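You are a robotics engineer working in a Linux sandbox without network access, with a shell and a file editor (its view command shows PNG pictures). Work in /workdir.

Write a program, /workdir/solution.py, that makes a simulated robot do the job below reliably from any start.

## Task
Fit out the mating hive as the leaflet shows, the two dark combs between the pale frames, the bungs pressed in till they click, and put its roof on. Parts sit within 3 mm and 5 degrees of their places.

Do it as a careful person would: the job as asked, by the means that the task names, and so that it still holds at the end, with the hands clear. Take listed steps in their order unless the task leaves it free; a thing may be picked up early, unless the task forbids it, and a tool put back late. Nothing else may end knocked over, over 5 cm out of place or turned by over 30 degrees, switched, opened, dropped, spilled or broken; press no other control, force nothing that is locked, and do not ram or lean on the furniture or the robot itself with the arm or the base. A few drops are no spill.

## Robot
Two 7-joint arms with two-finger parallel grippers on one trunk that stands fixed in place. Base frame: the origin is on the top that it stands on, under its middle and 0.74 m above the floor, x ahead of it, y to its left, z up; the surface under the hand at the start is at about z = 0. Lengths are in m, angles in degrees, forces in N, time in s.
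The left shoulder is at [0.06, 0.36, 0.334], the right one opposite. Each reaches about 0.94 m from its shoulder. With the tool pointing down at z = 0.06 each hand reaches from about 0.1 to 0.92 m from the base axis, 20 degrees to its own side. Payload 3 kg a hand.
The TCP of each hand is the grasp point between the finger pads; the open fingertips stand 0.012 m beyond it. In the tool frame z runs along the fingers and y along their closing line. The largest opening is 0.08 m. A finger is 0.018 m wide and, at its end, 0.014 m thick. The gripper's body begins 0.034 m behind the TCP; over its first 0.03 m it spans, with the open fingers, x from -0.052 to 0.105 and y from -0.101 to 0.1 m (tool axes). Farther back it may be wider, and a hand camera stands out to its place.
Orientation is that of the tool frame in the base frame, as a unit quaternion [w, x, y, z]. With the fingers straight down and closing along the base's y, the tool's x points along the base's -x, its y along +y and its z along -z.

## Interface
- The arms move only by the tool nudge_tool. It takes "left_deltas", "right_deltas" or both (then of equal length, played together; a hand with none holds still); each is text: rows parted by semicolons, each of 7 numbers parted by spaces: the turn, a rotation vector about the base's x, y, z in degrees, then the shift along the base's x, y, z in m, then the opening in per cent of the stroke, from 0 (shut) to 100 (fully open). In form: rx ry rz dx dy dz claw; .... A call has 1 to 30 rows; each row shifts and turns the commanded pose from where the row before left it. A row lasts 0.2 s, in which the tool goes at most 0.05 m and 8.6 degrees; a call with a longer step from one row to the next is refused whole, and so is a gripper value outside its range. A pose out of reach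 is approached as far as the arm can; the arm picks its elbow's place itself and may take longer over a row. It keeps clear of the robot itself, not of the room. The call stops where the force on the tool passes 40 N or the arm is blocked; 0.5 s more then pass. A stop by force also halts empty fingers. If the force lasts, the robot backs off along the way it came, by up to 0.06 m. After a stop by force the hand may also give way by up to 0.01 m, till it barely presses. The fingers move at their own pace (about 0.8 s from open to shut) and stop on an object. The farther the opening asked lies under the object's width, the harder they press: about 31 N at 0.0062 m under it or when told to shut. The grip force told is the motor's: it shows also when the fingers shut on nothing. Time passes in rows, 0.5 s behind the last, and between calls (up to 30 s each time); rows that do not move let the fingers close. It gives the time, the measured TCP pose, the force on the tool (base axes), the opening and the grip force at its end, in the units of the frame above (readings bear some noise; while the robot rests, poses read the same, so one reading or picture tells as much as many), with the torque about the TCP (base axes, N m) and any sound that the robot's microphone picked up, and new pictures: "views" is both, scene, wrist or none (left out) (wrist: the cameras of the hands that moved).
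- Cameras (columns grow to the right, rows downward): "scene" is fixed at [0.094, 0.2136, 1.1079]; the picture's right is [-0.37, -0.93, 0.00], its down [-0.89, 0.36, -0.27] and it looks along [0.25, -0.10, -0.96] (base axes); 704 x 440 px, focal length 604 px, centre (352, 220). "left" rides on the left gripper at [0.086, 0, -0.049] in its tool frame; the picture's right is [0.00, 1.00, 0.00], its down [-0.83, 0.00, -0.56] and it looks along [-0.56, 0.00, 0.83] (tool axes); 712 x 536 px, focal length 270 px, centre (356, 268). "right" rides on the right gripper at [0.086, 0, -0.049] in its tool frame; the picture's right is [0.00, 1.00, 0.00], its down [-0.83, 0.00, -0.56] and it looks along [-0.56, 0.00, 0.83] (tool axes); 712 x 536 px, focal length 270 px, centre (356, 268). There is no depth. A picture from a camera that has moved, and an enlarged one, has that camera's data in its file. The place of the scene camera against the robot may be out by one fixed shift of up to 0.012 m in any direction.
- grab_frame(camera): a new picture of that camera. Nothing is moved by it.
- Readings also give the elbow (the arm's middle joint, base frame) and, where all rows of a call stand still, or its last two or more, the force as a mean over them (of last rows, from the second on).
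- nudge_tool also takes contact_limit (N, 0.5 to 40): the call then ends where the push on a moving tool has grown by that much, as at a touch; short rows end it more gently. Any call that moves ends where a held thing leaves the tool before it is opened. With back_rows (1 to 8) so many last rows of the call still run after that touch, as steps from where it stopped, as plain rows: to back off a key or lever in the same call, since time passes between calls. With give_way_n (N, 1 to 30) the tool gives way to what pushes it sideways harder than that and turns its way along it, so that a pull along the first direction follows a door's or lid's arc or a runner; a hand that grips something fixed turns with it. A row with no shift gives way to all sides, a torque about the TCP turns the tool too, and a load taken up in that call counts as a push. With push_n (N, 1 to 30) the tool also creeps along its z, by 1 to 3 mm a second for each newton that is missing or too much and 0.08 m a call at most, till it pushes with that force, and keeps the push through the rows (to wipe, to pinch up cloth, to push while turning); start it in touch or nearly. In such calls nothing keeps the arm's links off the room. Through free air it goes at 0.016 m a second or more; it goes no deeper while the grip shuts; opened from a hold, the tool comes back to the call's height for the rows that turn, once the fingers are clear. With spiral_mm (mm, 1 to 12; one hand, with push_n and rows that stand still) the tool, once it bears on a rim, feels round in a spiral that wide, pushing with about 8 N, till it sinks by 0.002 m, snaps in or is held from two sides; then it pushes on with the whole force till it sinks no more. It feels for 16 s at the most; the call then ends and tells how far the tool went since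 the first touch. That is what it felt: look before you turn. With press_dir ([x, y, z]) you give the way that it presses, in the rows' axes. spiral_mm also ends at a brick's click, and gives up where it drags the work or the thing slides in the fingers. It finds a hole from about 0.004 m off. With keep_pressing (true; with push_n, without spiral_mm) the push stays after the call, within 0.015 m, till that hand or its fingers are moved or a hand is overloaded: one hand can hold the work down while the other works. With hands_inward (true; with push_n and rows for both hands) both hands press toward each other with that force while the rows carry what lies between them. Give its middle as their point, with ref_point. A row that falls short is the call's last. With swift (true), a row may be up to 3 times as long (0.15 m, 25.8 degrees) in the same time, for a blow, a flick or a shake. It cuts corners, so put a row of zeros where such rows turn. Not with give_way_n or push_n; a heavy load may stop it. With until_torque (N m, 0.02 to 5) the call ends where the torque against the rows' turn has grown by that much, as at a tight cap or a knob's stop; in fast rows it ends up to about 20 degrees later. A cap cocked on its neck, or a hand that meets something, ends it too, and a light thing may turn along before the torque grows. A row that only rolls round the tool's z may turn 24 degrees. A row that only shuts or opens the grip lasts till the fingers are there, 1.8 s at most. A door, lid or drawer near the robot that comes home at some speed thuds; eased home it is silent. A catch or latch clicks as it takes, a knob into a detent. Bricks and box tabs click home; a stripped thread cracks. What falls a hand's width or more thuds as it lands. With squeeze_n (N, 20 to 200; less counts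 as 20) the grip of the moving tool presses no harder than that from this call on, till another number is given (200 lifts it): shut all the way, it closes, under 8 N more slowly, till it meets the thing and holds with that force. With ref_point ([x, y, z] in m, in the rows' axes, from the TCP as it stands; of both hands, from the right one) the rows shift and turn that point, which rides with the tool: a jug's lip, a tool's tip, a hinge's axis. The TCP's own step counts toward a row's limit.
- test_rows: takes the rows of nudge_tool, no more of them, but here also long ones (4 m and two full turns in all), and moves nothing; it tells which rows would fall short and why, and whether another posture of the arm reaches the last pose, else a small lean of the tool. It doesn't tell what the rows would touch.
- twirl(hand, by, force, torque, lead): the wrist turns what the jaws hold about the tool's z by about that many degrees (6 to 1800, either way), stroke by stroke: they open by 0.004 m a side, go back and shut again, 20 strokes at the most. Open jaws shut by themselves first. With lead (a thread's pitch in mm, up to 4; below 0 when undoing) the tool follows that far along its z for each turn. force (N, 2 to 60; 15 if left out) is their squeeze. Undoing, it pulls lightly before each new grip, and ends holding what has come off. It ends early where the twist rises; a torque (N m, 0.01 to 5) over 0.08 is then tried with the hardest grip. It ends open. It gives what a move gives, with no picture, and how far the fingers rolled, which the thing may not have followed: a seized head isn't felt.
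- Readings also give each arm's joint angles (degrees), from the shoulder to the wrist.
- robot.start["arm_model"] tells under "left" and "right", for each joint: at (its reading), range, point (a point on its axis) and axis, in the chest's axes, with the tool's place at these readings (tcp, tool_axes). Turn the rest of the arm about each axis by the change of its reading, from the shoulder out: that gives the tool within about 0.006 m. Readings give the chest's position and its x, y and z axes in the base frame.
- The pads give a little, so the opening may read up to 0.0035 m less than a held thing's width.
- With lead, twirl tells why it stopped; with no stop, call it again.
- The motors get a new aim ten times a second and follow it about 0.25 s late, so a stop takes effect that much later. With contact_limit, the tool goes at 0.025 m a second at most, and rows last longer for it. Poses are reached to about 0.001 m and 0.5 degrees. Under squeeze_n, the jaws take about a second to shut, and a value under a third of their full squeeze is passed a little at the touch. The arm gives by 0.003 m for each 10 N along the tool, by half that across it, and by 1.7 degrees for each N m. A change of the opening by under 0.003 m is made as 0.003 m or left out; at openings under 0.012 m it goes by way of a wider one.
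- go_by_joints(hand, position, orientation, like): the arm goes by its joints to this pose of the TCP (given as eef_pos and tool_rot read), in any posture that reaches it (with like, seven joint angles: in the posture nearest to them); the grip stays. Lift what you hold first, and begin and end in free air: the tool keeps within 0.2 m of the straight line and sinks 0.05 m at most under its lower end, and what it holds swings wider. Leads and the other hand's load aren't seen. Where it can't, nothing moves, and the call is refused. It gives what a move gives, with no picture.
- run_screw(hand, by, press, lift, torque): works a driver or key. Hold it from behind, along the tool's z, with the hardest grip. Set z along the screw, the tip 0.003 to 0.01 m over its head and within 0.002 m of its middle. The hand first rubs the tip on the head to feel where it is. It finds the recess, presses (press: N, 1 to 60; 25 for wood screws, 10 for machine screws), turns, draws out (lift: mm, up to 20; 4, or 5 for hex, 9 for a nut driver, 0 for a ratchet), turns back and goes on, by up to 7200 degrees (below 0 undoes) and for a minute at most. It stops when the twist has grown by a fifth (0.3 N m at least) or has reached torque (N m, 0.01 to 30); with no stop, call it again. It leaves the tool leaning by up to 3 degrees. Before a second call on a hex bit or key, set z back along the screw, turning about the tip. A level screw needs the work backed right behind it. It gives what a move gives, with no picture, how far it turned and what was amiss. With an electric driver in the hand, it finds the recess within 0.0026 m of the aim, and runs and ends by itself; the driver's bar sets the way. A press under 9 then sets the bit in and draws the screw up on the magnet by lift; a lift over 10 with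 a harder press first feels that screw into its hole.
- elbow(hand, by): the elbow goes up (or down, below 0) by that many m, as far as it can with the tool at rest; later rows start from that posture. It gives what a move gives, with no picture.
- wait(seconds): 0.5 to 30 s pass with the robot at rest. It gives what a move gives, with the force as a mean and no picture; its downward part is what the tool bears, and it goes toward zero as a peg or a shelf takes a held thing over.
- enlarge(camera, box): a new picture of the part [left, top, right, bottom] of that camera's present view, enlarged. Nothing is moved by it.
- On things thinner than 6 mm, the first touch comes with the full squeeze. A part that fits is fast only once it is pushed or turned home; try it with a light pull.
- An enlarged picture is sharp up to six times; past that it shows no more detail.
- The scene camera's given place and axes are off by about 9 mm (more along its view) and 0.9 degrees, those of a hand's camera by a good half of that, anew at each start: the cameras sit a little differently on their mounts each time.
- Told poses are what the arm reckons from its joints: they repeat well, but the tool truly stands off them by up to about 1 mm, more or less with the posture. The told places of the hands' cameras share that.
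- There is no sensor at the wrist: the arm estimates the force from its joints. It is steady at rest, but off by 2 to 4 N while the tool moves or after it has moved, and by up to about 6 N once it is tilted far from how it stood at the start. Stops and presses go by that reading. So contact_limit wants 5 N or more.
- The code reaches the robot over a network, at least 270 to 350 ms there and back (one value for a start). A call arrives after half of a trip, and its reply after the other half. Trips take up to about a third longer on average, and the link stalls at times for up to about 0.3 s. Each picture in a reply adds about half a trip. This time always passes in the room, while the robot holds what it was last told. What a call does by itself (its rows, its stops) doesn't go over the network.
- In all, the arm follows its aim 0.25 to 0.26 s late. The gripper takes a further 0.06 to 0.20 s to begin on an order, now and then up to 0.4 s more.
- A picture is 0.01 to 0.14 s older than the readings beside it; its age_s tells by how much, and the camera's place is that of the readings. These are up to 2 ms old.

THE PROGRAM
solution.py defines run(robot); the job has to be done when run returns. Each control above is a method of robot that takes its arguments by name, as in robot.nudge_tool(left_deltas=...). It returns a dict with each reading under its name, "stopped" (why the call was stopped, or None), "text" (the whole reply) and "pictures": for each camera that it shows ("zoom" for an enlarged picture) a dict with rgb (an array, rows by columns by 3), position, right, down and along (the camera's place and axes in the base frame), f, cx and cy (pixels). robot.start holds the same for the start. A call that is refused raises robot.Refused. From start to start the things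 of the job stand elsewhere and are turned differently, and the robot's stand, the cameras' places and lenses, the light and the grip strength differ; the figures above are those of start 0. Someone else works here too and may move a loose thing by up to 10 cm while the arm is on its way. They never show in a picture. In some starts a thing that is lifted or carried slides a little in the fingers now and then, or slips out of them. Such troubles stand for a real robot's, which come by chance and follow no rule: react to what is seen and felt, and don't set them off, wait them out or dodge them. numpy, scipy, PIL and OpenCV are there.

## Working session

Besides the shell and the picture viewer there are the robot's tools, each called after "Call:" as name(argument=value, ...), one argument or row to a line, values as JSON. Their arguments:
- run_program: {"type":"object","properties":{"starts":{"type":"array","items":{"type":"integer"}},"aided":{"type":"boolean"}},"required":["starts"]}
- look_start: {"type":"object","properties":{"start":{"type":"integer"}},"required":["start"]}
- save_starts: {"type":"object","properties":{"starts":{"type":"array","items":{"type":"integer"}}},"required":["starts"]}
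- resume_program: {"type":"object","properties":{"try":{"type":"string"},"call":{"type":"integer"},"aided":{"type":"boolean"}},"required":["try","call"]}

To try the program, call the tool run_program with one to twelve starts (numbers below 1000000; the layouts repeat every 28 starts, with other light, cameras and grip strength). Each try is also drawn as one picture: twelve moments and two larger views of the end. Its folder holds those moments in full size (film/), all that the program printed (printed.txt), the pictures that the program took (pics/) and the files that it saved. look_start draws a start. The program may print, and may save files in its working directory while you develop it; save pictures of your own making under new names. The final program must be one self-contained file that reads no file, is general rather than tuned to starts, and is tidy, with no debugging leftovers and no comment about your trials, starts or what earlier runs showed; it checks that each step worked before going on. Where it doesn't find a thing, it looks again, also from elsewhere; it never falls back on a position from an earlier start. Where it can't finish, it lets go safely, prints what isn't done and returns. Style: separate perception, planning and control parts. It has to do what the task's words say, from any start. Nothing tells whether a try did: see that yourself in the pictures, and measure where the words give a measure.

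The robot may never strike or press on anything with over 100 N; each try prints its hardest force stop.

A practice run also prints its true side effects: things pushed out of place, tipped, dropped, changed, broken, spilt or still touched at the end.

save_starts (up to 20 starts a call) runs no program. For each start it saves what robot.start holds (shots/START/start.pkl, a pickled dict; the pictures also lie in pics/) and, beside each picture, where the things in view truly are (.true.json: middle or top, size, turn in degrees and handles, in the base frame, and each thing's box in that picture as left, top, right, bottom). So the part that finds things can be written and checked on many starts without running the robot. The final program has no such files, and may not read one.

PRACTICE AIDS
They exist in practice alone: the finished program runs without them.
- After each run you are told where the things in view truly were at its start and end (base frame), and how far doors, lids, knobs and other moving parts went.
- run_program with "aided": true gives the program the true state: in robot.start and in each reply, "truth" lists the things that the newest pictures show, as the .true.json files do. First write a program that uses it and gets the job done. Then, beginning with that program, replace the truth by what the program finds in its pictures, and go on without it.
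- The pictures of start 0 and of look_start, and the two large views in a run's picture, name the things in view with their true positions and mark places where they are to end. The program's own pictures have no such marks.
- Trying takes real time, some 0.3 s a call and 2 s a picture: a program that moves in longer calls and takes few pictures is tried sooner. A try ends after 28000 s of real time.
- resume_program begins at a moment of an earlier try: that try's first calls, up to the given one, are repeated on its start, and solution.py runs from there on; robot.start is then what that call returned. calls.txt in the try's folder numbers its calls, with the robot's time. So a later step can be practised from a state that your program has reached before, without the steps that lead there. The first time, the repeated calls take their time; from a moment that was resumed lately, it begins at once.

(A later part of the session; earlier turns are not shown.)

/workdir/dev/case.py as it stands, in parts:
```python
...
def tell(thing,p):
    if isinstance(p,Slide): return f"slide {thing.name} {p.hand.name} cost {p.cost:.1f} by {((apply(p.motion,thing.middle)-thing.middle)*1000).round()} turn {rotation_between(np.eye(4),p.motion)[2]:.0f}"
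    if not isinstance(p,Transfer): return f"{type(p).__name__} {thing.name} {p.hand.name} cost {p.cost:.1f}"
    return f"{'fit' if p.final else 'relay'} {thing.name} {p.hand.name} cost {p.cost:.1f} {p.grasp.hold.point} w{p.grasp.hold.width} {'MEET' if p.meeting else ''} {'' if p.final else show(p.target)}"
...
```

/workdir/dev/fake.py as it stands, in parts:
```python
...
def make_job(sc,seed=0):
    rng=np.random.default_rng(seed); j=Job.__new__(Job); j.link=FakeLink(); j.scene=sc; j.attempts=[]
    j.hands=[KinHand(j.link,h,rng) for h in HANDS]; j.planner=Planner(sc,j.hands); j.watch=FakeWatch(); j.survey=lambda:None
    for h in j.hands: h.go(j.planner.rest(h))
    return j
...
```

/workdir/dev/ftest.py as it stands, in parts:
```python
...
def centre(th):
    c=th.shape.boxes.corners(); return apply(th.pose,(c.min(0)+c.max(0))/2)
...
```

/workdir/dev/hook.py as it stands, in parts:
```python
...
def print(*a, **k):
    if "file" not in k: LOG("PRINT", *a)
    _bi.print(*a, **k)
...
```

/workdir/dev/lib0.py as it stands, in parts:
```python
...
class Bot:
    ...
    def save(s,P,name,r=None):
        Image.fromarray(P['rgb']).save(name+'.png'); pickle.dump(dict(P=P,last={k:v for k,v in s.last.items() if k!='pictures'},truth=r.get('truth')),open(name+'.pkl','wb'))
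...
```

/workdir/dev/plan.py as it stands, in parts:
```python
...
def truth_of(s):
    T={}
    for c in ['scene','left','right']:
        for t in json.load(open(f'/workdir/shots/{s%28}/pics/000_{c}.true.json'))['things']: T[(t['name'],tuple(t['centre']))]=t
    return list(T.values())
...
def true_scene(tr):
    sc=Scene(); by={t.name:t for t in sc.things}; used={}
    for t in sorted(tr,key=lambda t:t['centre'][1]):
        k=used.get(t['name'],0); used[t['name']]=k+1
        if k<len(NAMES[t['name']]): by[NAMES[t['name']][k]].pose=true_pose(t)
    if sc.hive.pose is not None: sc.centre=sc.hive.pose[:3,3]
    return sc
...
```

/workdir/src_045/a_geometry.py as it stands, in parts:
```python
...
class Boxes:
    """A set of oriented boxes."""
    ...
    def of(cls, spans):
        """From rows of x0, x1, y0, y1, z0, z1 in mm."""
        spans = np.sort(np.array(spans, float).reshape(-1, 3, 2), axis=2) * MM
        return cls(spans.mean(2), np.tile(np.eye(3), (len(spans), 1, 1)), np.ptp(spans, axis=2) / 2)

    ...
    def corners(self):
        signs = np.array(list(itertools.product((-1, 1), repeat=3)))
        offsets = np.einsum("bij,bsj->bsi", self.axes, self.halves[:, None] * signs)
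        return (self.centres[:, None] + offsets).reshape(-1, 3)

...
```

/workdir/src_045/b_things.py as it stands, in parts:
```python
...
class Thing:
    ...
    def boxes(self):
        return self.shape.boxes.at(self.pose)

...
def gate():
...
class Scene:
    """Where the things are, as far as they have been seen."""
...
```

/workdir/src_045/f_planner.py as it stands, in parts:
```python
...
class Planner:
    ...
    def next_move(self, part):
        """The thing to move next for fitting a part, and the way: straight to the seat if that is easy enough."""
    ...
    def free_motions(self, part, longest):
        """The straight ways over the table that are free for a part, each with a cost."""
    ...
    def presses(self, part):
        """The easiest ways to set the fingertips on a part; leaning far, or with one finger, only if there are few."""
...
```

Call:
run_program(
  starts=[273,274,275,276,277,278,279,280,281,282],
)

```text
start 273: the program ran to its end; ended at 688 s after 338 calls; force stops 0; side effects: none; picture: runs/045_start273/film.png
truly, at the start (base frame, m): foundation frame middle [0.504, 0.376, 0.058], turned -85.0 degrees; comb frame middle [0.511, 0.297, 0.058], turned -85.0 degrees; comb frame middle [0.515, 0.257, 0.058], turned -85.0 degrees; foundation frame middle [0.507, 0.337, 0.058], turned -85.0 degrees; queen excluder middle [0.518, 0.217, 0.064], turned -85.0 degrees; entrance gate middle [0.471, -0.075, 0.004], turned -175.0 degrees; syrup feeder middle [0.225, 0.215, 0.053], turned -30.0 degrees; crown board middle [0.288, -0.315, 0.013], turned 100.0 degrees; hive roof middle [0.51, -0.328, 0.032], turned -86.0 degrees; cork bung middle [0.234, 0.336, 0.012], turned 45.0 degrees; cork bung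 middle [0.376, 0.338, 0.012], turned -104.0 degrees; leaflet middle [0.727, 0.023, 0.133], turned -90.0 degrees; frame rack middle [0.513, 0.277, 0.014], turned -85.0 degrees; mating hive middle [0.308, 0.0, 0.069], turned -90.0 degrees
truly, at the end (base frame, m): foundation frame middle [0.326, 0.091, 0.074], turned 90.0 degrees; entrance gate middle [0.232, -0.001, 0.062], turned -90.0 degrees; syrup feeder middle [0.326, -0.08, 0.065], turned -90.0 degrees; crown board middle [0.327, -0.001, 0.138], turned -90.0 degrees; hive roof middle [0.326, -0.001, 0.153], turned -90.0 degrees; cork bung middle [0.327, -0.076, 0.138], turned -145.0 degrees
The hive is fitted out.

start 274: the program ran to its end; ended at 346 s after 113 calls; force stops 0; side effects: none; picture: runs/045_start274/film.png
truly, at the start (base frame, m): foundation frame middle [0.418, 0.158, 0.058], turned -93.0 degrees; comb frame middle [0.413, 0.078, 0.058], turned -93.0 degrees; comb frame middle [0.411, 0.038, 0.058], turned -93.0 degrees; foundation frame middle [0.415, 0.118, 0.058], turned -93.0 degrees; queen excluder middle [0.408, -0.002, 0.064], turned -93.0 degrees; entrance gate middle [0.6, 0.056, 0.004], turned -84.0 degrees; syrup feeder middle [0.159, -0.005, 0.053], turned 127.0 degrees; crown board middle [0.156, -0.551, 0.013], turned 3.0 degrees; hive roof middle [0.459, -0.557, 0.032], turned 89.0 degrees; cork bung middle [0.269, 0.032, 0.012], turned -90.0 degrees; cork bung middle [0.271, 0.113, 0.012], turned 64.0 degrees; leaflet middle [0.672, -0.246, 0.133], turned -91.0 degrees; mating hive middle [0.258, -0.25, 0.069], turned -90.0 degrees; frame rack middle [0.412, 0.058, 0.014], turned -93.0 degrees
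truly, at the end (base frame, m): foundation frame middle [0.418, 0.158, 0.058], turned -93.0 degrees; comb frame middle [0.413, 0.078, 0.058], turned -93.0 degrees; comb frame middle [0.411, 0.038, 0.058], turned -93.0 degrees; foundation frame middle [0.415, 0.118, 0.058], turned -93.0 degrees; queen excluder middle [0.408, -0.002, 0.064], turned -93.0 degrees; entrance gate middle [0.767, 0.019, 0.004], turned -48.0 degrees; syrup feeder middle [0.159, -0.005, 0.053], turned 127.0 degrees; crown board middle [0.156, -0.551, 0.013], turned 3.0 degrees; hive roof middle [0.459, -0.557, 0.032], turned 89.0 degrees; cork bung middle [0.269, 0.032, 0.012], turned -90.0 degrees; cork bung middle [0.271, 0.113, 0.012], turned 64.0 degrees
gate: the gate slipped out of the right hand
gate: the gate slipped out of the right hand
gate: there is no way to take the gate to its seat
gate: there is no way to take the gate to its seat
gate: there is no way to take the gate to its seat
Stopped: Trouble('the gate could not be fitted')
Not done: gate, excluder, feeder, first comb, second comb, first pale frame, second pale frame, crown board, first bung, second bung, roof.

start 275: the program ran to its end; ended at 731 s after 339 calls; force stops 0; side effects: none; picture: runs/045_start275/film.png
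truly, at the start (base frame, m): foundation frame middle [0.523, 0.196, 0.058], turned -92.0 degrees; comb frame middle [0.52, 0.116, 0.058], turned -92.0 degrees; comb frame middle [0.519, 0.076, 0.058], turned -92.0 degrees; foundation frame middle [0.522, 0.156, 0.058], turned -92.0 degrees; queen excluder middle [0.518, 0.036, 0.064], turned -92.0 degrees; entrance gate middle [0.483, -0.177, 0.004], turned 173.0 degrees; syrup feeder middle [0.231, 0.036, 0.053], turned -52.0 degrees; crown board middle [0.233, -0.519, 0.013], turned -171.0 degrees; hive roof middle [0.527, -0.492, 0.032], turned -90.0 degrees; cork bung middle [0.36, 0.072, 0.012], turned 55.0 degrees; cork bung middle [0.336, 0.183, 0.012], turned -105.0 degrees; leaflet middle [0.732, -0.151, 0.133], turned -89.0 degrees; frame rack middle [0.52, 0.096, 0.014], turned -92.0 degrees; mating hive middle [0.308, -0.2, 0.069], turned -90.0 degrees
truly, at the end (base frame, m): foundation frame middle [0.325, -0.109, 0.074], turned 90.0 degrees; entrance gate middle [0.231, -0.201, 0.062], turned -90.0 degrees; syrup feeder middle [0.325, -0.28, 0.065], turned -90.0 degrees; crown board middle [0.326, -0.201, 0.138], turned -90.0 degrees; hive roof middle [0.325, -0.202, 0.153], turned 90.0 degrees; cork bung middle [0.326, -0.276, 0.138], turned 85.0 degrees
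The hive is fitted out.

start 276: the program ran to its end; ended at 666 s after 329 calls; force stops 0; side effects: none; picture: runs/045_start276/film.png
truly, at the start (base frame, m): foundation frame middle [0.495, 0.303, 0.058], turned -90.0 degrees; comb frame middle [0.495, 0.223, 0.058], turned -90.0 degrees; comb frame middle [0.495, 0.183, 0.058], turned -90.0 degrees; foundation frame middle [0.495, 0.263, 0.058], turned -90.0 degrees; queen excluder middle [0.496, 0.143, 0.064], turned -90.0 degrees; entrance gate middle [0.163, 0.114, 0.004], turned 40.0 degrees; syrup feeder middle [0.514, -0.078, 0.053], turned -136.0 degrees; crown board middle [0.312, -0.426, 0.013], turned -92.0 degrees; hive roof middle [0.521, -0.327, 0.032], turned 92.0 degrees; cork bung middle [0.314, 0.225, 0.012], turned -73.0 degrees; cork bung middle [0.28, 0.286, 0.012], turned 163.0 degrees; leaflet middle [0.734, -0.1, 0.133], turned -90.0 degrees; frame rack middle [0.495, 0.203, 0.014], turned -90.0 degrees
truly, at the end (base frame, m): foundation frame middle [0.325, -0.008, 0.074], turned 90.0 degrees; comb frame middle [0.326, -0.044, 0.074], turned 90.0 degrees; comb frame middle [0.326, -0.08, 0.074], turned 90.0 degrees; foundation frame middle [0.325, -0.116, 0.074], turned 90.0 degrees; queen excluder middle [0.326, -0.142, 0.068], turned 90.0 degrees; entrance gate middle [0.23, -0.1, 0.062], turned -90.0 degrees; syrup feeder middle [0.326, -0.178, 0.065], turned -90.0 degrees; crown board middle [0.326, -0.1, 0.138], turned 90.0 degrees; hive roof middle [0.326, -0.1, 0.153], turned 90.0 degrees; cork bung middle [0.326, -0.175, 0.138], turned 135.0 degrees; cork bung middle [0.326, -0.025, 0.138], turned -33.0 degrees; frame rack middle [0.495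, 0.203, 0.014], turned -90.0 degrees
gate: go_by_joints was refused: it found no way there; nothing moved
The hive is fitted out.

start 277: the program ran to its end; ended at 785 s after 379 calls; force stops 0; side effects: none; picture: runs/045_start277/film.png
truly, at the start (base frame, m): foundation frame middle [0.454, 0.644, 0.058], turned -73.0 degrees; comb frame middle [0.478, 0.568, 0.058], turned -73.0 degrees; comb frame middle [0.489, 0.529, 0.058], turned -73.0 degrees; foundation frame middle [0.466, 0.606, 0.058], turned -73.0 degrees; queen excluder middle [0.501, 0.491, 0.064], turned -73.0 degrees; entrance gate middle [0.571, 0.347, 0.004], turned 14.0 degrees; syrup feeder middle [0.486, 0.244, 0.053], turned -173.0 degrees; crown board middle [0.212, -0.085, 0.013], turned 136.0 degrees; hive roof middle [0.515, -0.128, 0.032], turned -92.0 degrees; cork bung middle [0.276, 0.528, 0.012], turned -55.0 degrees; cork bung middle [0.262, 0.611, 0.012], turned -111.0 degrees; leaflet middle [0.731, 0.235, 0.133], turned -91.0 degrees; mating hive middle [0.307, 0.2, 0.069], turned -90.0 degrees
truly, at the end (base frame, m): foundation frame middle [0.324, 0.291, 0.074], turned -90.0 degrees; entrance gate middle [0.23, 0.199, 0.062], turned -90.0 degrees; crown board middle [0.324, 0.199, 0.138], turned -90.0 degrees; hive roof middle [0.324, 0.198, 0.153], turned -90.0 degrees; cork bung middle [0.324, 0.124, 0.138], turned -126.0 degrees; cork bung middle [0.324, 0.274, 0.138], turned -170.0 degrees; frame rack middle [0.484, 0.549, 0.014], turned -73.0 degrees
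second comb: the second comb slipped out of the left hand
crown board: the crown board is not where it was
crown board: the right arm has no clear way
crown board: the right arm has no clear way
crown board: the right arm has no clear way
The hive is fitted out.

start 278: the program ran to its end; ended at 699 s after 341 calls; force stops 0; side effects: none; picture: runs/045_start278/film.png
truly, at the start (base frame, m): foundation frame middle [0.481, 0.13, 0.058], turned -87.0 degrees; comb frame middle [0.486, 0.05, 0.058], turned -87.0 degrees; comb frame middle [0.488, 0.01, 0.058], turned -87.0 degrees; foundation frame middle [0.484, 0.09, 0.058], turned -87.0 degrees; queen excluder middle [0.491, -0.03, 0.064], turned -87.0 degrees; entrance gate middle [0.467, -0.187, 0.004], turned -41.0 degrees; syrup feeder middle [0.267, 0.002, 0.053], turned -65.0 degrees; hive roof middle [0.462, -0.537, 0.032], turned -87.0 degrees; cork bung middle [0.191, 0.131, 0.012], turned -74.0 degrees; cork bung middle [0.28, 0.106, 0.012], turned 173.0 degrees; leaflet middle [0.684, -0.2, 0.133], turned -90.0 degrees; frame rack middle [0.487, 0.03, 0.014], turned -87.0 degrees; mating hive middle [0.258, -0.2, 0.069], turned -90.0 degrees
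truly, at the end (base frame, m): foundation frame middle [0.275, -0.11, 0.074], turned 90.0 degrees; entrance gate middle [0.181, -0.202, 0.062], turned -90.0 degrees; syrup feeder middle [0.276, -0.281, 0.065], turned -90.0 degrees; crown board middle [0.277, -0.202, 0.138], turned 90.0 degrees; hive roof middle [0.276, -0.202, 0.153], turned 90.0 degrees; cork bung middle [0.277, -0.277, 0.138], turned -1.0 degrees
The hive is fitted out.

start 279: the program ran to its end; ended at 910 s after 420 calls; force stops 0; side effects: none; picture: runs/045_start279/film.png
truly, at the start (base frame, m): foundation frame middle [0.42, 0.163, 0.058], turned -82.0 degrees; comb frame middle [0.431, 0.084, 0.058], turned -82.0 degrees; comb frame middle [0.437, 0.045, 0.058], turned -82.0 degrees; foundation frame middle [0.425, 0.124, 0.058], turned -82.0 degrees; queen excluder middle [0.442, 0.005, 0.064], turned -82.0 degrees; entrance gate middle [0.465, -0.201, 0.004], turned -123.0 degrees; syrup feeder middle [0.426, -0.298, 0.053], turned -178.0 degrees; crown board middle [0.198, -0.529, 0.013], turned -12.0 degrees; hive roof middle [0.471, -0.526, 0.032], turned -93.0 degrees; cork bung middle [0.206, -0.028, 0.012], turned -109.0 degrees; cork bung middle [0.179, 0.04, 0.012], turned -87.0 degrees; leaflet middle [0.684, -0.25, 0.133], turned -90.0 degrees; mating hive middle [0.258, -0.25, 0.069], turned -90.0 degrees; frame rack middle [0.434, 0.064, 0.014], turned -82.0 degrees
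truly, at the end (base frame, m): foundation frame middle [0.276, -0.16, 0.074], turned 90.0 degrees; comb frame middle [0.276, -0.195, 0.074], turned -90.0 degrees; entrance gate middle [0.181, -0.252, 0.062], turned -90.0 degrees; crown board middle [0.277, -0.252, 0.138], turned 90.0 degrees; hive roof middle [0.276, -0.252, 0.153], turned 90.0 degrees; cork bung middle [0.277, -0.177, 0.138], turned -54.0 degrees; cork bung middle [0.277, -0.327, 0.138], turned -44.0 degrees
first comb: the first comb slipped out of the left hand
crown board: the crown board slipped out of the right hand
The hive is fitted out.

start 280: the program ran to its end; ended at 879 s after 410 calls; force stops 0; side effects: none; picture: runs/045_start280/film.png
truly, at the start (base frame, m): foundation frame middle [0.495, 0.434, 0.058], turned -87.0 degrees; comb frame middle [0.499, 0.354, 0.058], turned -87.0 degrees; comb frame middle [0.501, 0.314, 0.058], turned -87.0 degrees; foundation frame middle [0.497, 0.394, 0.058], turned -87.0 degrees; queen excluder middle [0.504, 0.274, 0.064], turned -87.0 degrees; entrance gate middle [0.601, 0.08, 0.004], turned 1.0 degrees; syrup feeder middle [0.507, 0.04, 0.053], turned 175.0 degrees; crown board middle [0.188, -0.143, 0.013], turned 7.0 degrees; hive roof middle [0.524, -0.201, 0.032], turned -91.0 degrees; cork bung middle [0.352, 0.324, 0.012], turned 99.0 degrees; cork bung middle [0.364, 0.47, 0.012], turned -153.0 degrees; leaflet middle [0.734, 0.1, 0.133], turned -90.0 degrees; mating hive middle [0.307, 0.1, 0.069], turned -90.0 degrees; frame rack middle [0.5, 0.334, 0.014], turned -87.0 degrees
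truly, at the end (base frame, m): foundation frame middle [0.324, 0.191, 0.074], turned -90.0 degrees; entrance gate middle [0.23, 0.099, 0.062], turned -90.0 degrees; syrup feeder middle [0.325, 0.02, 0.065], turned -90.0 degrees; crown board middle [0.325, 0.099, 0.138], turned 90.0 degrees; hive roof middle [0.325, 0.099, 0.153], turned -90.0 degrees; cork bung middle [0.325, 0.024, 0.138], turned 138.0 degrees
feeder: the leaflet is not where it was
feeder: there is no way to take the feeder to its seat
The hive is fitted out.

start 281: the program ran to its end; ended at 730 s after 354 calls; force stops 0; side effects: none; picture: runs/045_start281/film.png
truly, at the start (base frame, m): foundation frame middle [0.479, 0.619, 0.058], turned -74.0 degrees; comb frame middle [0.502, 0.542, 0.058], turned -74.0 degrees; comb frame middle [0.513, 0.504, 0.058], turned -74.0 degrees; foundation frame middle [0.49, 0.58, 0.058], turned -74.0 degrees; queen excluder middle [0.524, 0.465, 0.064], turned -74.0 degrees; entrance gate middle [0.509, 0.287, 0.004], turned 102.0 degrees; syrup feeder middle [0.321, 0.399, 0.053], turned -88.0 degrees; crown board middle [0.203, -0.086, 0.013], turned -69.0 degrees; hive roof middle [0.511, -0.089, 0.032], turned -97.0 degrees; cork bung middle [0.279, 0.493, 0.012], turned -20.0 degrees; cork bung middle [0.268, 0.596, 0.012], turned -8.0 degrees; frame rack middle [0.507, 0.523, 0.014], turned -74.0 degrees; mating hive middle [0.307, 0.2, 0.069], turned -90.0 degrees; leaflet middle [0.737, 0.215, 0.133], turned -90.0 degrees
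truly, at the end (base frame, m): entrance gate middle [0.23, 0.2, 0.062], turned -90.0 degrees; crown board middle [0.325, 0.2, 0.138], turned -90.0 degrees; hive roof middle [0.325, 0.2, 0.153], turned -90.0 degrees; cork bung middle [0.325, 0.275, 0.138], turned -70.0 degrees; cork bung middle [0.325, 0.125, 0.138], turned -57.0 degrees; frame rack middle [0.507, 0.523, 0.014], turned -74.0 degrees
The hive is fitted out.

start 282: the program ran to its end; ended at 649 s after 321 calls; force stops 0; side effects: none; picture: runs/045_start282/film.png
truly, at the start (base frame, m): foundation frame middle [0.51, 0.377, 0.058], turned -96.0 degrees; comb frame middle [0.501, 0.297, 0.058], turned -96.0 degrees; comb frame middle [0.497, 0.257, 0.058], turned -96.0 degrees; foundation frame middle [0.506, 0.337, 0.058], turned -96.0 degrees; queen excluder middle [0.492, 0.218, 0.064], turned -96.0 degrees; entrance gate middle [0.307, 0.498, 0.004], turned 114.0 degrees; syrup feeder middle [0.503, 0.057, 0.053], turned 24.0 degrees; crown board middle [0.264, -0.298, 0.013], turned -172.0 degrees; hive roof middle [0.518, -0.289, 0.032], turned -86.0 degrees; cork bung middle [0.282, 0.248, 0.012], turned -65.0 degrees; cork bung middle [0.363, 0.339, 0.012], turned -121.0 degrees; leaflet middle [0.734, 0.0, 0.133], turned -90.0 degrees; mating hive middle [0.308, 0.0, 0.069], turned -90.0 degrees; frame rack middle [0.499, 0.277, 0.014], turned -96.0 degrees
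truly, at the end (base frame, m): entrance gate middle [0.23, -0.001, 0.062], turned -90.0 degrees; syrup feeder middle [0.325, -0.079, 0.065], turned 90.0 degrees; crown board middle [0.325, -0.002, 0.138], turned -90.0 degrees; hive roof middle [0.324, 0.0, 0.153], turned -90.0 degrees; cork bung middle [0.325, -0.077, 0.138], turned -178.0 degrees
The hive is fitted out.
```

```bash
cd /workdir && cmp solution.py dev/solution_045.py && echo same; ls runs/045_start274 runs/045_start274/film; python3 -c "
from PIL import Image
im=Image.open('runs/045_start273/film.png'); print(im.size)
"
```

```text
same
runs/045_start274:
calls.txt
film
film.png
pics
printed.txt
solution.py

runs/045_start274/film:
00_0s.png
01_18s.png
02_34s.png
03_77s.png
04_95s.png
05_107s.png
06_130s.png
07_147s.png
08_197s.png
09_237s.png
10_286s.png
11_346s.png
(1280, 1000)
```

View /workdir/runs/045_start274/film.png

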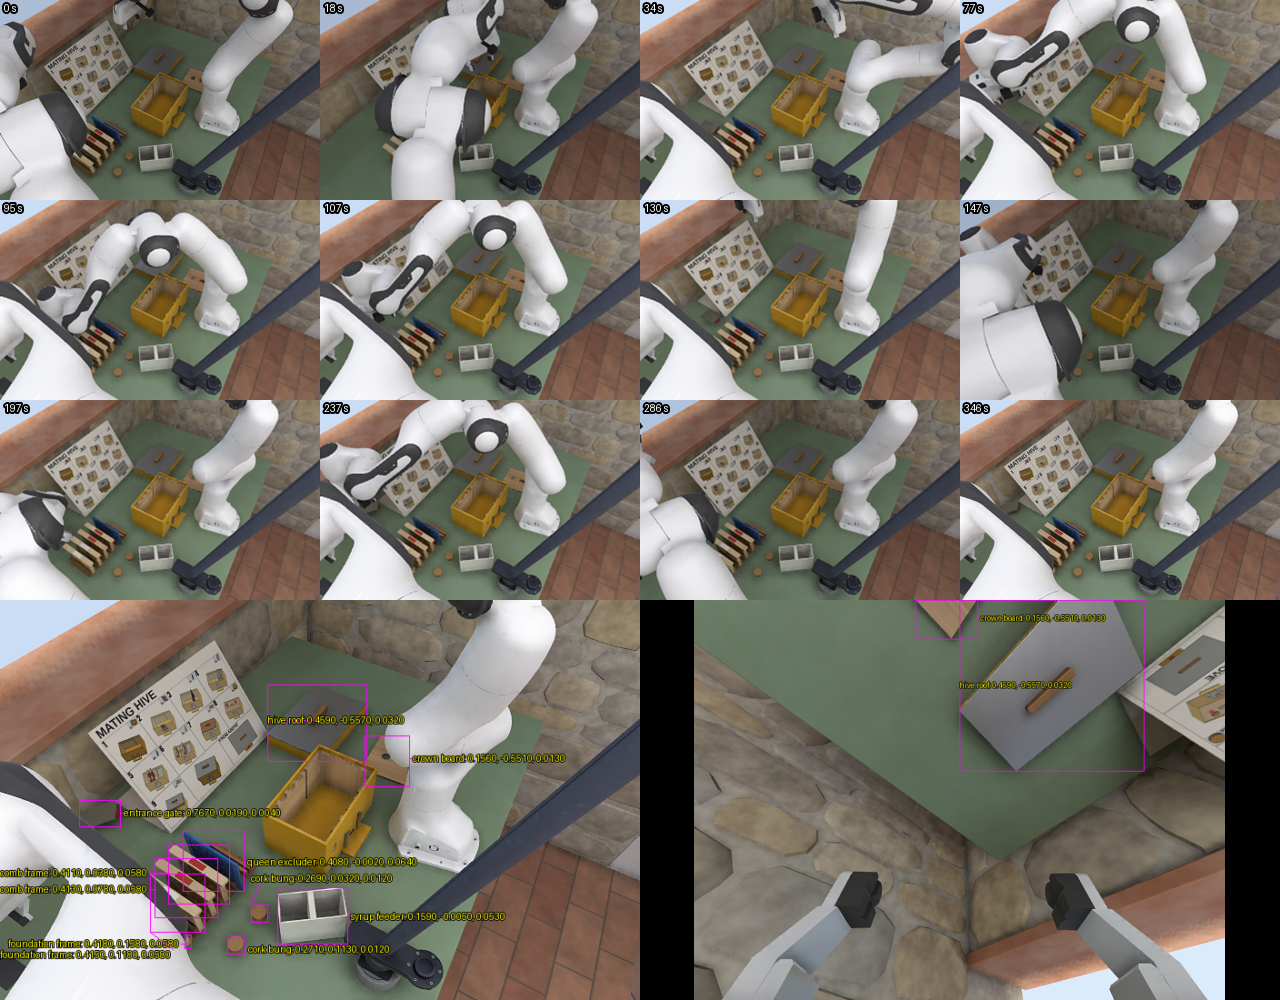

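```bash
cd /workdir && python3 -c "
from PIL import Image, ImageDraw
ss=[273,275,276,277,278,279,280,281,282]
m=Image.new('RGB',(1680,1050))
for i,s in enumerate(ss):
    import glob
    f=sorted(glob.glob(f'runs/045_start{s}/film/*.png'))[-1]
    im=Image.open(f).convert('RGB').resize((560,350)); ImageDraw.Draw(im).text((5,5),str(s),fill=(255,255,0))
    m.paste(im,((i%3)*560,(i//3)*350))
m.save('/tmp/m.jpg',quality=85)
"; sed -n '/def next_move/,/def free_spots/p' src/f_planner.py; sed -n '/^def landing/,/^def blindness/p' src/f_planner.py; sed -n '/^def gate/,/^def excluder/p' src/b_things.py
```

```text
    def next_move(self, part):
        """The thing to move next for fitting a part, and the way: straight to the seat if that is easy enough."""
        self.endings = {}
        direct = self.to_seat(part)
        if part.pose is None:
            moves = []
        elif direct is None:
            moves = self.ways_out(part)
        else:
            moves = self.detours(part, direct.difficulty)
        move = next((move for move in moves if move[1]), (part, direct))
        if move[1] is None:
            raise DeadEnd(f"there is no way to take the {part.name} to its seat")
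        return move

    def detours(self, part, difficulty):
        """Things with plans, which may be None, that spare a hard way to the seat or one that keeps going wrong."""
        if len(self.failures) >= 4 and not part.upright:
            self.failures = []
            yield part, self.draw_out(part)
        if difficulty > self.EASY:
            limit = min(difficulty - 2, self.EASY + 1.5)
            detour = self.slide(part, limit) or part.upright and self.relay(part, limit)
            yield part, detour if detour and detour.cost < difficulty else None

    def ways_out(self, part):
        """Things with plans, which may be None, for when a part can't go to its seat from where it lies."""
        yield part, self.slide(part, np.inf) or self.relay(part, np.inf)
        yield from self.clearings(part, lambda: self.to_seat(part) or self.slide(part, np.inf))
        yield part, self.draw_out(part)
        yield from self.clearings(part, lambda: self.draw_out(part))

    def clearings(self, part, way):
        """A part's neighbours, with plans to set them aside if that opens a way for the part."""
        for thing in self.neighbours(part):
            def helps(spot):
                with thing.imagined_at(spot):
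                    return bool(way())

            yield thing, self.relay(thing, np.inf, helps) if helps(None) else None

    def neighbours(self, part):
        """The other parts that stand on the table or have fallen near a part, the nearest first."""
        loose = [other for other in self.scene.known([part])
                 if other.lays and (other.pose[2, 3] < 4 * MM or not other.upright)]
        gaps = [(other.boxes.clearance(part.boxes, 0.15), other) for other in loose]
        return [other for distance, other in sorted(gaps, key=lambda entry: entry[0]) if distance < 0.12]

    def outreach(self, point):
        """How far a place lies from the nearer arm's foot."""
        return min(np.linalg.norm((point - hand.arm.shoulder)[:2]) for hand in self.hands)

    def remoteness(self, point):
        """A cost for places that lie too near to an arm's foot or too far from both."""
        return 30 * max(0.3 - self.outreach(point), 0) + 10 * max(self.outreach(point) - 0.62, 0)

    def glide_test(self, part):
        """A test for poses of a part: on the table, and no nearer to any thing than is safe or than the part now is."""
        fixtures = self.scene.obstacles(self.scene.things, table=False)
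        limits = [(boxes, min(part.boxes.clearance(boxes) - 1.5 * MM, 6 * MM))
                  for boxes in [thing.boxes for thing in self.scene.known([part])] + [fixtures]]

        def clear(poses):
            swept, on_table = part.shape.boxes.along(poses), abs(poses[-1][1, 3] - self.scene.centre[1]) < 0.6
            return on_table and all(swept.clearance(boxes) > least for boxes, least in limits)

        return clear

    def free_motions(self, part, longest):
        """The straight ways over the table that are free for a part, each with a cost."""
        clear = self.glide_test(part)
        for way in range(0, 360, 15):
            reached = part.pose
            for distance in (0.03, 0.05, 0.075, 0.1, 0.14, 0.19, 0.25, 0.32):
                motion = shift(*distance * turn("z", way)[:3, 0])
                if distance > longest or not clear(line(reached, motion @ part.pose, 0.01)):
                    break
                reached = motion @ part.pose
                yield 8 * distance + self.remoteness(apply(motion, part.middle)), motion

    def motions_to_picks(self, part, plans, limit):
        """Motions after which one of some transfers can begin at a cost under a limit, the best first."""
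        plans = sorted(plans, key=lambda plan: plan.cost)[:60]
        obstacles, options, rated = self.scene.obstacles([part], table=False), [], []
        for effort, motion in self.free_motions(part, 0.33):
            end = motion @ part.pose
            rooms = [hand_boxes(plan.grasp.opening).at(end @ plan.grasp.tool).clearance(obstacles) for plan in plans]
            roomy = sorted(((plan.cost + 10 * np.exp(-room / 0.01), plan) for room, plan in zip(rooms, plans)
                            if room > 7 * MM), key=lambda entry: entry[0])
            options += [(effort + roomy[0][0], effort, motion, [plan for _, plan in roomy[:8]])] if roomy else []
        for _, effort, motion, plans in sorted(options, key=lambda option: option[0])[:40]:
            with part.imagined_at(motion @ part.pose):
                picks = self.with_picks(part, plans)
            rated += [(effort + picks[0].cost, motion)] if picks and picks[0].cost < limit else []
        return [motion for _, motion in sorted(rated, key=lambda entry: entry[0])[:12]]

    def slide(self, part, limit):
        """A way to slide a low part to where bringing it to its seat costs less than the limit, or None."""
        presses = self.presses(part) if part.boxes.corners()[:, 2].max() < 0.07 else []
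        if not presses:
            return None
        plans = self.openers(part)
        plans = (filter(None, (self.with_place(part, plan, self.scene.seats(part)) for plan in plans)) if part.upright
                 else self.with_hand_overs(part, plans, 12 * MM))
        slides = (self.press_and_slide(part, presses, motion) for motion in self.motions_to_picks(part, plans, limit))
        return next(filter(None, slides), None)

    def draw_out(self, part):
        """A way to slide a part to where a hand can take it or, failing that, further into the open; or None."""
        presses, obstacles = self.presses(part), self.scene.obstacles([part], table=False)
        if not presses:
            return None

        def crowding(motion):
            return 8 * np.exp(-max(part.boxes.at(motion).clearance(obstacles, 0.15), 0) / 0.05)

        leans, present = self.scene.leans(part), crowding(np.eye(4)) + self.remoteness(part.middle)
        free = self.free_motions(part, 0.12 if leans else 0.33)
        rated = [(effort + crowding(motion), motion) for effort, motion in free]
        motions = [] if leans else self.motions_to_picks(part, self.openers(part), np.inf)
        motions += [motion for cost, motion in sorted(rated, key=lambda entry: entry[0])[:30] if cost < present - 0.3]
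        return next(filter(None, (self.press_and_slide(part, presses, motion) for motion in motions)), None)

    def presses(self, part):
        """The easiest ways to set the fingertips on a part; leaning far, or with one finger, only if there are few."""
        obstacles, slides = self.scene.obstacles([part]), []
        for leans in self.LEANS:
            ways = itertools.product(enumerate(part.pads), range(0, 360, 30), leans) if len(slides) < 8 else ()
            for (rank, pad), yaw, (tilt, roll) in ways:
                attitude, opening = tool_down((0, 0, 0), yaw, tilt) @ turn("x", roll), 0.08 * bool(roll)
                contact = landing(part, np.array(pad) * MM, attitude, opening)
                for hand in self.hands if contact is not None else ():
                    stroke = self.stroke(hand, [raised(contact, rise) for rise in (0, 0.045, 0.12)], opening, obstacles)
                    penalty = 0.6 * min(rank, 1) + np.hypot(tilt, roll) / 20
                    slides += [Slide(hand, stroke, stroke.cost + penalty, opening)] if stroke else []
        return sorted(slides, key=lambda slide: slide.cost)[:16]

    def press_and_slide(self, part, presses, motion):
        """The easiest of some presses that can go on with a motion, or None. A part that leans may sink meanwhile."""
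        obstacles, slides = self.scene.obstacles([part]), []
        for press in presses:
            way = press.stroke.way
            fall = np.clip(way[0][2, 3] - 0.037, 0, 0.03) * self.scene.leans(part)
            whole = [motion @ way[-1], raised(motion @ way[0], -fall), *way]
            stroke = self.stroke(press.hand, whole, press.opening, obstacles)
            if stroke:
                cost = stroke.cost + press.cost
                slides.append(replace(press, stroke=replace(stroke, way=way), cost=cost, motion=motion))
        return min(slides, key=lambda slide: slide.cost, default=None)

    # ----- setting a thing aside

    def free_spots(self, thing, lay, hand, near):
def landing(thing, pad, attitude, opening):
    """The tool's pose once its lowest fingertips have come down on a thing over a point of it, or None."""
    fingers = finger_boxes(opening)
    tips = fingers.at(attitude).corners()
    tool = shift(*apply(thing.pose, pad) - tips[tips[:, 2] < tips[:, 2].min() + MM].mean(0) + 0.1 * Z) @ attitude
    for _ in range(12):
        room = fingers.at(tool).clearance(thing.boxes)
        tool = raised(tool, -room)
        if room < 0.2 * MM:
            return tool if PALM.at(tool).clearance(thing.boxes) > 6 * MM else None
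    return None


def blindness(thing, grasp, hand):
def gate_shape():
    """It lies tilted on its knob, or flat with the knob up."""
    rests = [shift(z=1.9 * MM) @ turn("y", -75.9), shift(z=2 * MM) @ turn("y", 90)]
    blocks = [("metal", -2, 2, -30, 30, 0, 100), ("red", -21.7, -2, -9, 9, 79.7, 98.5)]
    return Shape(blocks, step=3, symmetry=1).finish(rests)


def feeder_shape():
    blocks = walls("white", 66.5, 31.5, 3, 0, 105)
    blocks += [("white", -63.5, 63.5, -28.5, 28.5, 0, 3), ("white", -6, 6, -28.5, 28.5, 85, 105)]
    shape = Shape(blocks, step=4)
    shape.bulk = Boxes.of([(-66.5, 66.5, -31.5, 31.5, 0, 105)])
    return shape.finish(sides=True)


HIVE = hive_shape()
GATE = gate_shape()
EXCLUDER = Shape([("blue", -75, 75, -3, 3, 0, 112)], step=4).finish(IN_RACK, sides=True)
FEEDER = feeder_shape()
COMB = frame_shape("red", "comb")
FOUNDATION = frame_shape("white", "wax")
CROWN = crown_shape()
BUNG = bung_shape()
ROOF = roof_shape()
RACK = rack_shape()
LEAFLET = leaflet_shape()


PALM = Boxes.of([(-23, 23, -103, 103, -60, -34), (-33, 33, -105, 105, -125, -60), (-54, 0, -20, 20, -85, -40),
                 (72, 114, -16, 16, -80, -36), (30, 90, -8, 8, -100, -60), (-47, 47, -47, 47, -200, -100)])


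@lru_cache(64)
def finger_boxes(opening):
    inner = opening / MM / 2
    blocks = (both_sides("", -9, 9, inner, inner + 14, -5, 12, axis=1)
              + both_sides("", -10, 10, inner + 6, inner + 20, -14, -5, axis=1)
              + both_sides("", -11, 11, inner + 6, inner + 27, -34, -14, axis=1))
    return Boxes.of([block[1:] for block in blocks])


@lru_cache(64)
def hand_boxes(opening):
    """Fingers, body, camera and wrist in the tool frame."""
    return Boxes.join([finger_boxes(opening), PALM])


@dataclass(eq=False)
class Hold:
    """A place to pinch a thing, in its own frame and in mm."""
    point: tuple
    axis: np.ndarray  # the closing line
    width: float
    depth: float  # how far the fingertips reach below the point
    spare: float  # opening beyond the width on the way in
    cost: float = 0.0
    fits: bool = False  # whether the thing can be put in its seat by this hold
    tilts: tuple = (0, 15, -15, 30, -30, 38, 45)
    flips: tuple = (1, -1)


@dataclass(eq=False)
class Thing:
    name: str
    shape: Shape
    holds: list = ()
    seat: np.ndarray = None  # its place in the hive's frame
    stops: tuple = ()  # heights over the seat (mm) just before it enters something narrow
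    lays: list = ()  # the ways in which it can be set on the bare table
    pads: list = ()  # points (mm) over which the fingertips can press to slide it on the table
    rim: list = ()  # for a plate, holds on its very top and bottom edge
    finger_floor: float = 0.0  # the height in the hive (mm) under which there is no room for the fingers beside it
    slack: float = 4.3  # how far (mm) over its seat a touch counts as having arrived
    standoff: float = 0.0  # how far (mm) it keeps off the hive's front wall down to its first stop
    pose: np.ndarray = None  # None while it is in a hand or isn't found
    lost_at: np.ndarray = None  # the point where it was when it went missing
    clicked: bool = False

    @property
    def boxes(self):
        return self.shape.boxes.at(self.pose)

    @property
    def middle(self):
        return apply(self.pose, self.shape.middle)

    @property
    def upright(self):
        return self.pose is not None and self.pose[2, 2] > 0.95

    @property
    def may_sink(self):
        """Whether a fall into the hive, where no hand can get at it, is worse than one onto the table."""
        return self.shape in (GATE, FEEDER, COMB, FOUNDATION)

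    def lose(self):
        """Note that it isn't seen where it was. The hive keeps its place until it is seen elsewhere."""
        if self.pose is not None:
            self.lost_at, self.pose = self.middle, self.pose if self.shape is HIVE else None

    @contextmanager
    def imagined_at(self, pose):
        present, self.pose = self.pose, pose
        try:
            yield
        finally:
            self.pose = present


def seat_at(x, y, z):
    return shift(x * MM, y * MM, z * MM)


def gate():
    holds = [Hold((-14, 0, 89), Y, 18, 7.5, 22, fits=True, tilts=(0, -5, -10, -15), flips=(1,))]
    holds += [Hold((0, 0, z), Y, 60, 12, spare, abs(z - 50) / 30 + (20 - spare) / 8)
              for z in (50, 35, 65, 20) for spare in (20, 10)]
    holds += [Hold((0, y, z), X, 4, 5, 16, 1) for y, z in ((-20, 30), (20, 30), (0, 10))]
    return Thing("gate", GATE, holds, seat_at(-84.2, 0, 12), (66,), [rest.pose for rest in GATE.rests],
                 [(0, 0, z) for z in (50, 70, 30)], standoff=7)


def excluder():
```

View /tmp/m.jpg

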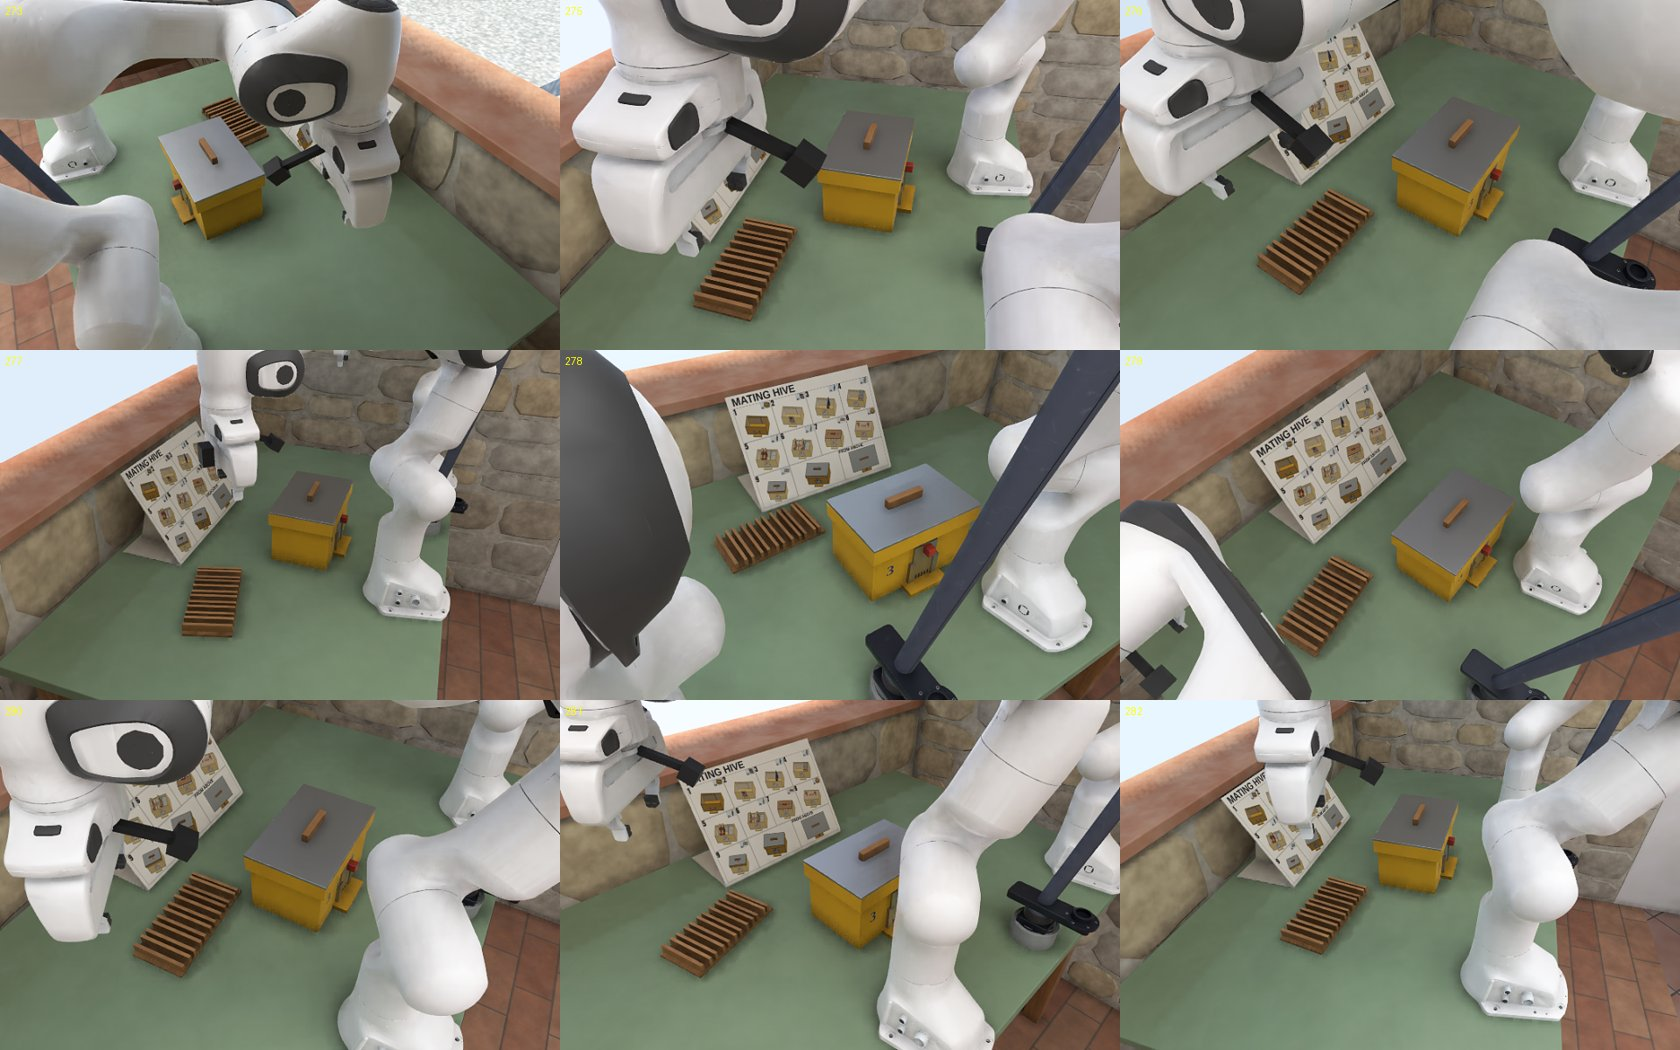

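```bash
cd /workdir && sh dev/build.sh && cat > dev/t274.py <<'EOF'
from case import *
def scene(x,y,yaw,layout=22):
    tr=[t for t in truth_of(layout) if t['name']!='entrance gate']+[dict(name='entrance gate',centre=[x,y,.004],yaw=yaw,tilt=76)]
    sc=true_scene(tr); sc.centre=sc.centre*[1,1,0]; return sc
def one(a):
    wall,yaw=a
    Scene.WALLS=Boxes.of([(-900, 900, -1100, -880, 0, 1200), (wall, 700, -1000, 1000, 0, 250)])
    sc=scene(.767,.019,yaw); j=make_job(sc); t0=time.time(); P=j.planner
    n=len(P.presses(sc.gate)); fm=len(list(P.free_motions(sc.gate,.33)))
    try: r=tell(*P.next_move(sc.gate))
    except Trouble as e: r='NOWAY'
    return f"wall {wall} yaw {yaw} centre {sc.centre.round(3)} gate xmax {sc.gate.boxes.corners()[:,0].max():.3f} presses {n} motions {fm}: {r} {time.time()-t0:.0f}s"
if __name__=='__main__':
    from multiprocessing import Pool
    for r in Pool(2).imap(one,[(w,y) for w in (500,530,550) for y in (-48,132)]): print(r,flush=True)
EOF
dev/py t274.py; grep -n "LEANS" src/f_planner.py | head -2; sed -n '/^def leaflet_shape/,/^$/p' src/b_things.py; ls runs/045_start274/pics | grep png | tail -22 | tr '\n' ' '
```

```text
wall 500 yaw -48 centre [ 0.276 -0.25   0.   ] gate xmax 0.825 presses 0 motions 83: NOWAY 8s
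wall 500 yaw 132 centre [ 0.276 -0.25   0.   ] gate xmax 0.822 presses 0 motions 173: NOWAY 7s
wall 530 yaw -48 centre [ 0.276 -0.25   0.   ] gate xmax 0.825 presses 0 motions 83: NOWAY 6s
wall 530 yaw 132 centre [ 0.276 -0.25   0.   ] gate xmax 0.822 presses 0 motions 85: NOWAY 7s
wall 550 yaw -48 centre [ 0.276 -0.25   0.   ] gate xmax 0.825 presses 0 motions 83: NOWAY 9s
wall 550 yaw 132 centre [ 0.276 -0.25   0.   ] gate xmax 0.822 presses 0 motions 85: NOWAY 9s
191:    LEANS = (((0, 0), (25, 0)), ((-25, 0), (45, 0), (0, 25), (0, -25), (30, 30), (30, -30)))  # tilts and rolls
657:        for leans in self.LEANS:
def leaflet_shape():
    """A card that leans back from its foot line; only its margins are plain paper."""
    shape = Shape([("paper", -3, 0, -210, 210, 0, 315)], step=12, symmetry=1)
    shape.faces = [face for face in shape.faces if abs(face[0][1]) > 0.19 or face[0][2] < 0.02]
    return shape.finish([turn("y", 33)])

050_right.png 054_right.png 057_right.png 069_left.png 072_left.png 074_left.png 077_left.png 081_left.png 083_left.png 096_left.png 102_right.png 105_right.png 118_left.png 121_left.png 123_left.png 125_left.png 128_left.png 130_left.png 132_left.png 135_left.png 137_left.png 139_left.png 
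```

```bash
cd /workdir && sed -n '/^class Planner/,/def rest(/p' src/f_planner.py; sed -n '/^def tool_down/,/^$/p' src/f_planner.py; sed -n '/def easy_postures/,/^$/p;/def strain/,/^$/p' src/e_arm.py; python3 -c "
from PIL import Image
ims=[Image.open(f'runs/045_start274/pics/{n}.png').convert('RGB') for n in ('132_left','135_left','137_left','139_left')]
m=Image.new('RGB',(1424,1072))
for i,im in enumerate(ims): m.paste(im,((i%2)*712,(i//2)*536))
m.save('/tmp/m.jpg',quality=85)"
```

```text
class Planner:
    """Finds postures, ways and grasps that keep clear of the things and of the robot itself."""

    CARRY_HEIGHT = 0.27
    EASY = 7.0  # the difficulty of a transfer up to which no detour is sought
    LEANS = (((0, 0), (25, 0)), ((-25, 0), (45, 0), (0, 25), (0, -25), (30, 30), (30, -30)))  # tilts and rolls

    def __init__(self, scene, hands):
        self.scene, self.hands = scene, hands
        self.random = np.random.default_rng(0)
        self.failures = []  # hands and contacts of the strokes that went wrong in the present step
        self.endings = {}  # for a part, the ways to seat it after a hand-over

    def other(self, hand):
        return next(other for other in self.hands if other is not hand)

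    # ----- clearance

    def gaps(self, hand, postures, body, obstacles, rest, meeting=False):
        """The least gap of an arm to the things, and that of it and its hand to the robot."""
        other = self.other(hand)
        mine, theirs = hand.arm.spheres(postures), other.arm.spheres(rest)
        my_hand = body.along(hand.arm.tool(postures))
        their_hand = (PALM if meeting else other.body).at(other.arm.tool(rest))
        radii, limb, trunk = Arm.RADII, Arm.LIMB, Arm.TRUNK
        between = np.linalg.norm(mine[:, :, None] - theirs, axis=3) - radii[:, None] - radii
        own = min(sphere_gap(body, apply(inverse(tool), centres[trunk]), radii[trunk])
                  for tool, centres in zip(hand.arm.tool(postures), mine))
        return np.array([sphere_gap(obstacles, mine[:, limb], radii[limb]),
                         min(sphere_gap(their_hand, mine[:, limb], radii[limb]), between.min(), own,
                             sphere_gap(my_hand, theirs, radii), my_hand.clearance(their_hand))])

    def stroke(self, hand, way, opening, obstacles, toll=None, partner=None):
        """The easiest postures for a way of the tool, given from the contact back to the entry, or None.

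        A toll gives further costs for the postures at the entry. Where the hands meet, partner is the other's posture.
        """
        poses = way[:1] + [pose for a, b in zip(way, way[1:]) for pose in line(a, b, step=0.025)]
        fingers = finger_boxes(opening).along(poses).clearance(obstacles)
        palm = PALM.along(poses).clearance(obstacles)
        first = hand.arm.easy_postures(way[0]) if fingers > 0 and palm > 2 * MM else []
        if not len(first):
            return None
        paths = hand.arm.follow(first, poses)
        strains = hand.arm.strain(paths).max(1) + np.maximum(np.ptp(paths, axis=1).max(1) - 40, 0) / 15
        tolls = toll(paths[:, -1]) if toll else 0 * strains
        tightness = 3 * np.exp(-palm / 0.005) + np.exp(-fingers / 0.002)
        tightness += 1.5 * sum(who is hand and close(failed, way[0], 0.04, 20) for who, failed in self.failures)
        meeting = partner is not None
        rests = [partner] if meeting else (self.rest(self.other(hand)), self.rest(self.other(hand), way[0]))
        best = None
        for index in sorted(np.nonzero(strains < Arm.STRAIN_LIMIT)[0], key=lambda i: strains[i] + tolls[i]):
            for penalty, rest in enumerate(rests):
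                cost = strains[index] + tolls[index] + tightness + penalty
                if best is None or cost + 0.4 < best.cost:
                    room = self.gaps(hand, paths[index], hand_boxes(opening), obstacles, rest, meeting)
                    cost += 4 * np.exp(-room.min() / 0.012)
                    if room.min() > 5 * MM and (best is None or cost < best.cost):
                        best = Stroke(way, paths[index], rest, cost, tolls[index])
        return best

    # ----- ways through free air

    def rest(self, hand, work=None):
def tool_down(position, yaw, tilt=0.0):
    """The fingers down; a tilt above 0 lifts the camera's side."""
    return shift(*position) @ turn("z", yaw) @ turn("y", 180 + tilt)

    def strain(self, joints):
        """How awkward postures are: near a joint's end, the elbow swung or low, the wrist flipped."""
        room = np.minimum(joints - self.limits[:, 0], self.limits[:, 1] - joints)
        room[..., 3] = np.minimum(2.5 * room[..., 3], 1.5 * (joints[..., 3] - 35))
        links = self.links(joints)
        elbow_height = (links[2] @ self.UPPER)[..., 2]
        return (12 * np.exp(-np.maximum(room, -50) / 8).sum(-1) + 2 * links[3][..., 2, 1] ** 2
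                + (joints[..., 2] / 100) ** 2 + (joints[..., 4] / 100) ** 2
                + 30 * np.maximum(0.15 - elbow_height, 0) + np.maximum(20 - joints[..., 5], 0) / 10)

    def easy_postures(self, tool, count=8):
        """The easiest postures for a pose that differ well from each other."""
        joints = self.postures(tool)
        strain = self.strain(joints)
        chosen = []
        for index in np.argsort(strain)[:(strain < self.STRAIN_LIMIT).sum()]:
            if len(chosen) < count and all(np.abs(joints[index] - other).max() > 15 for other in chosen):
                chosen.append(joints[index])
        return np.array(chosen).reshape(-1, 7)
```

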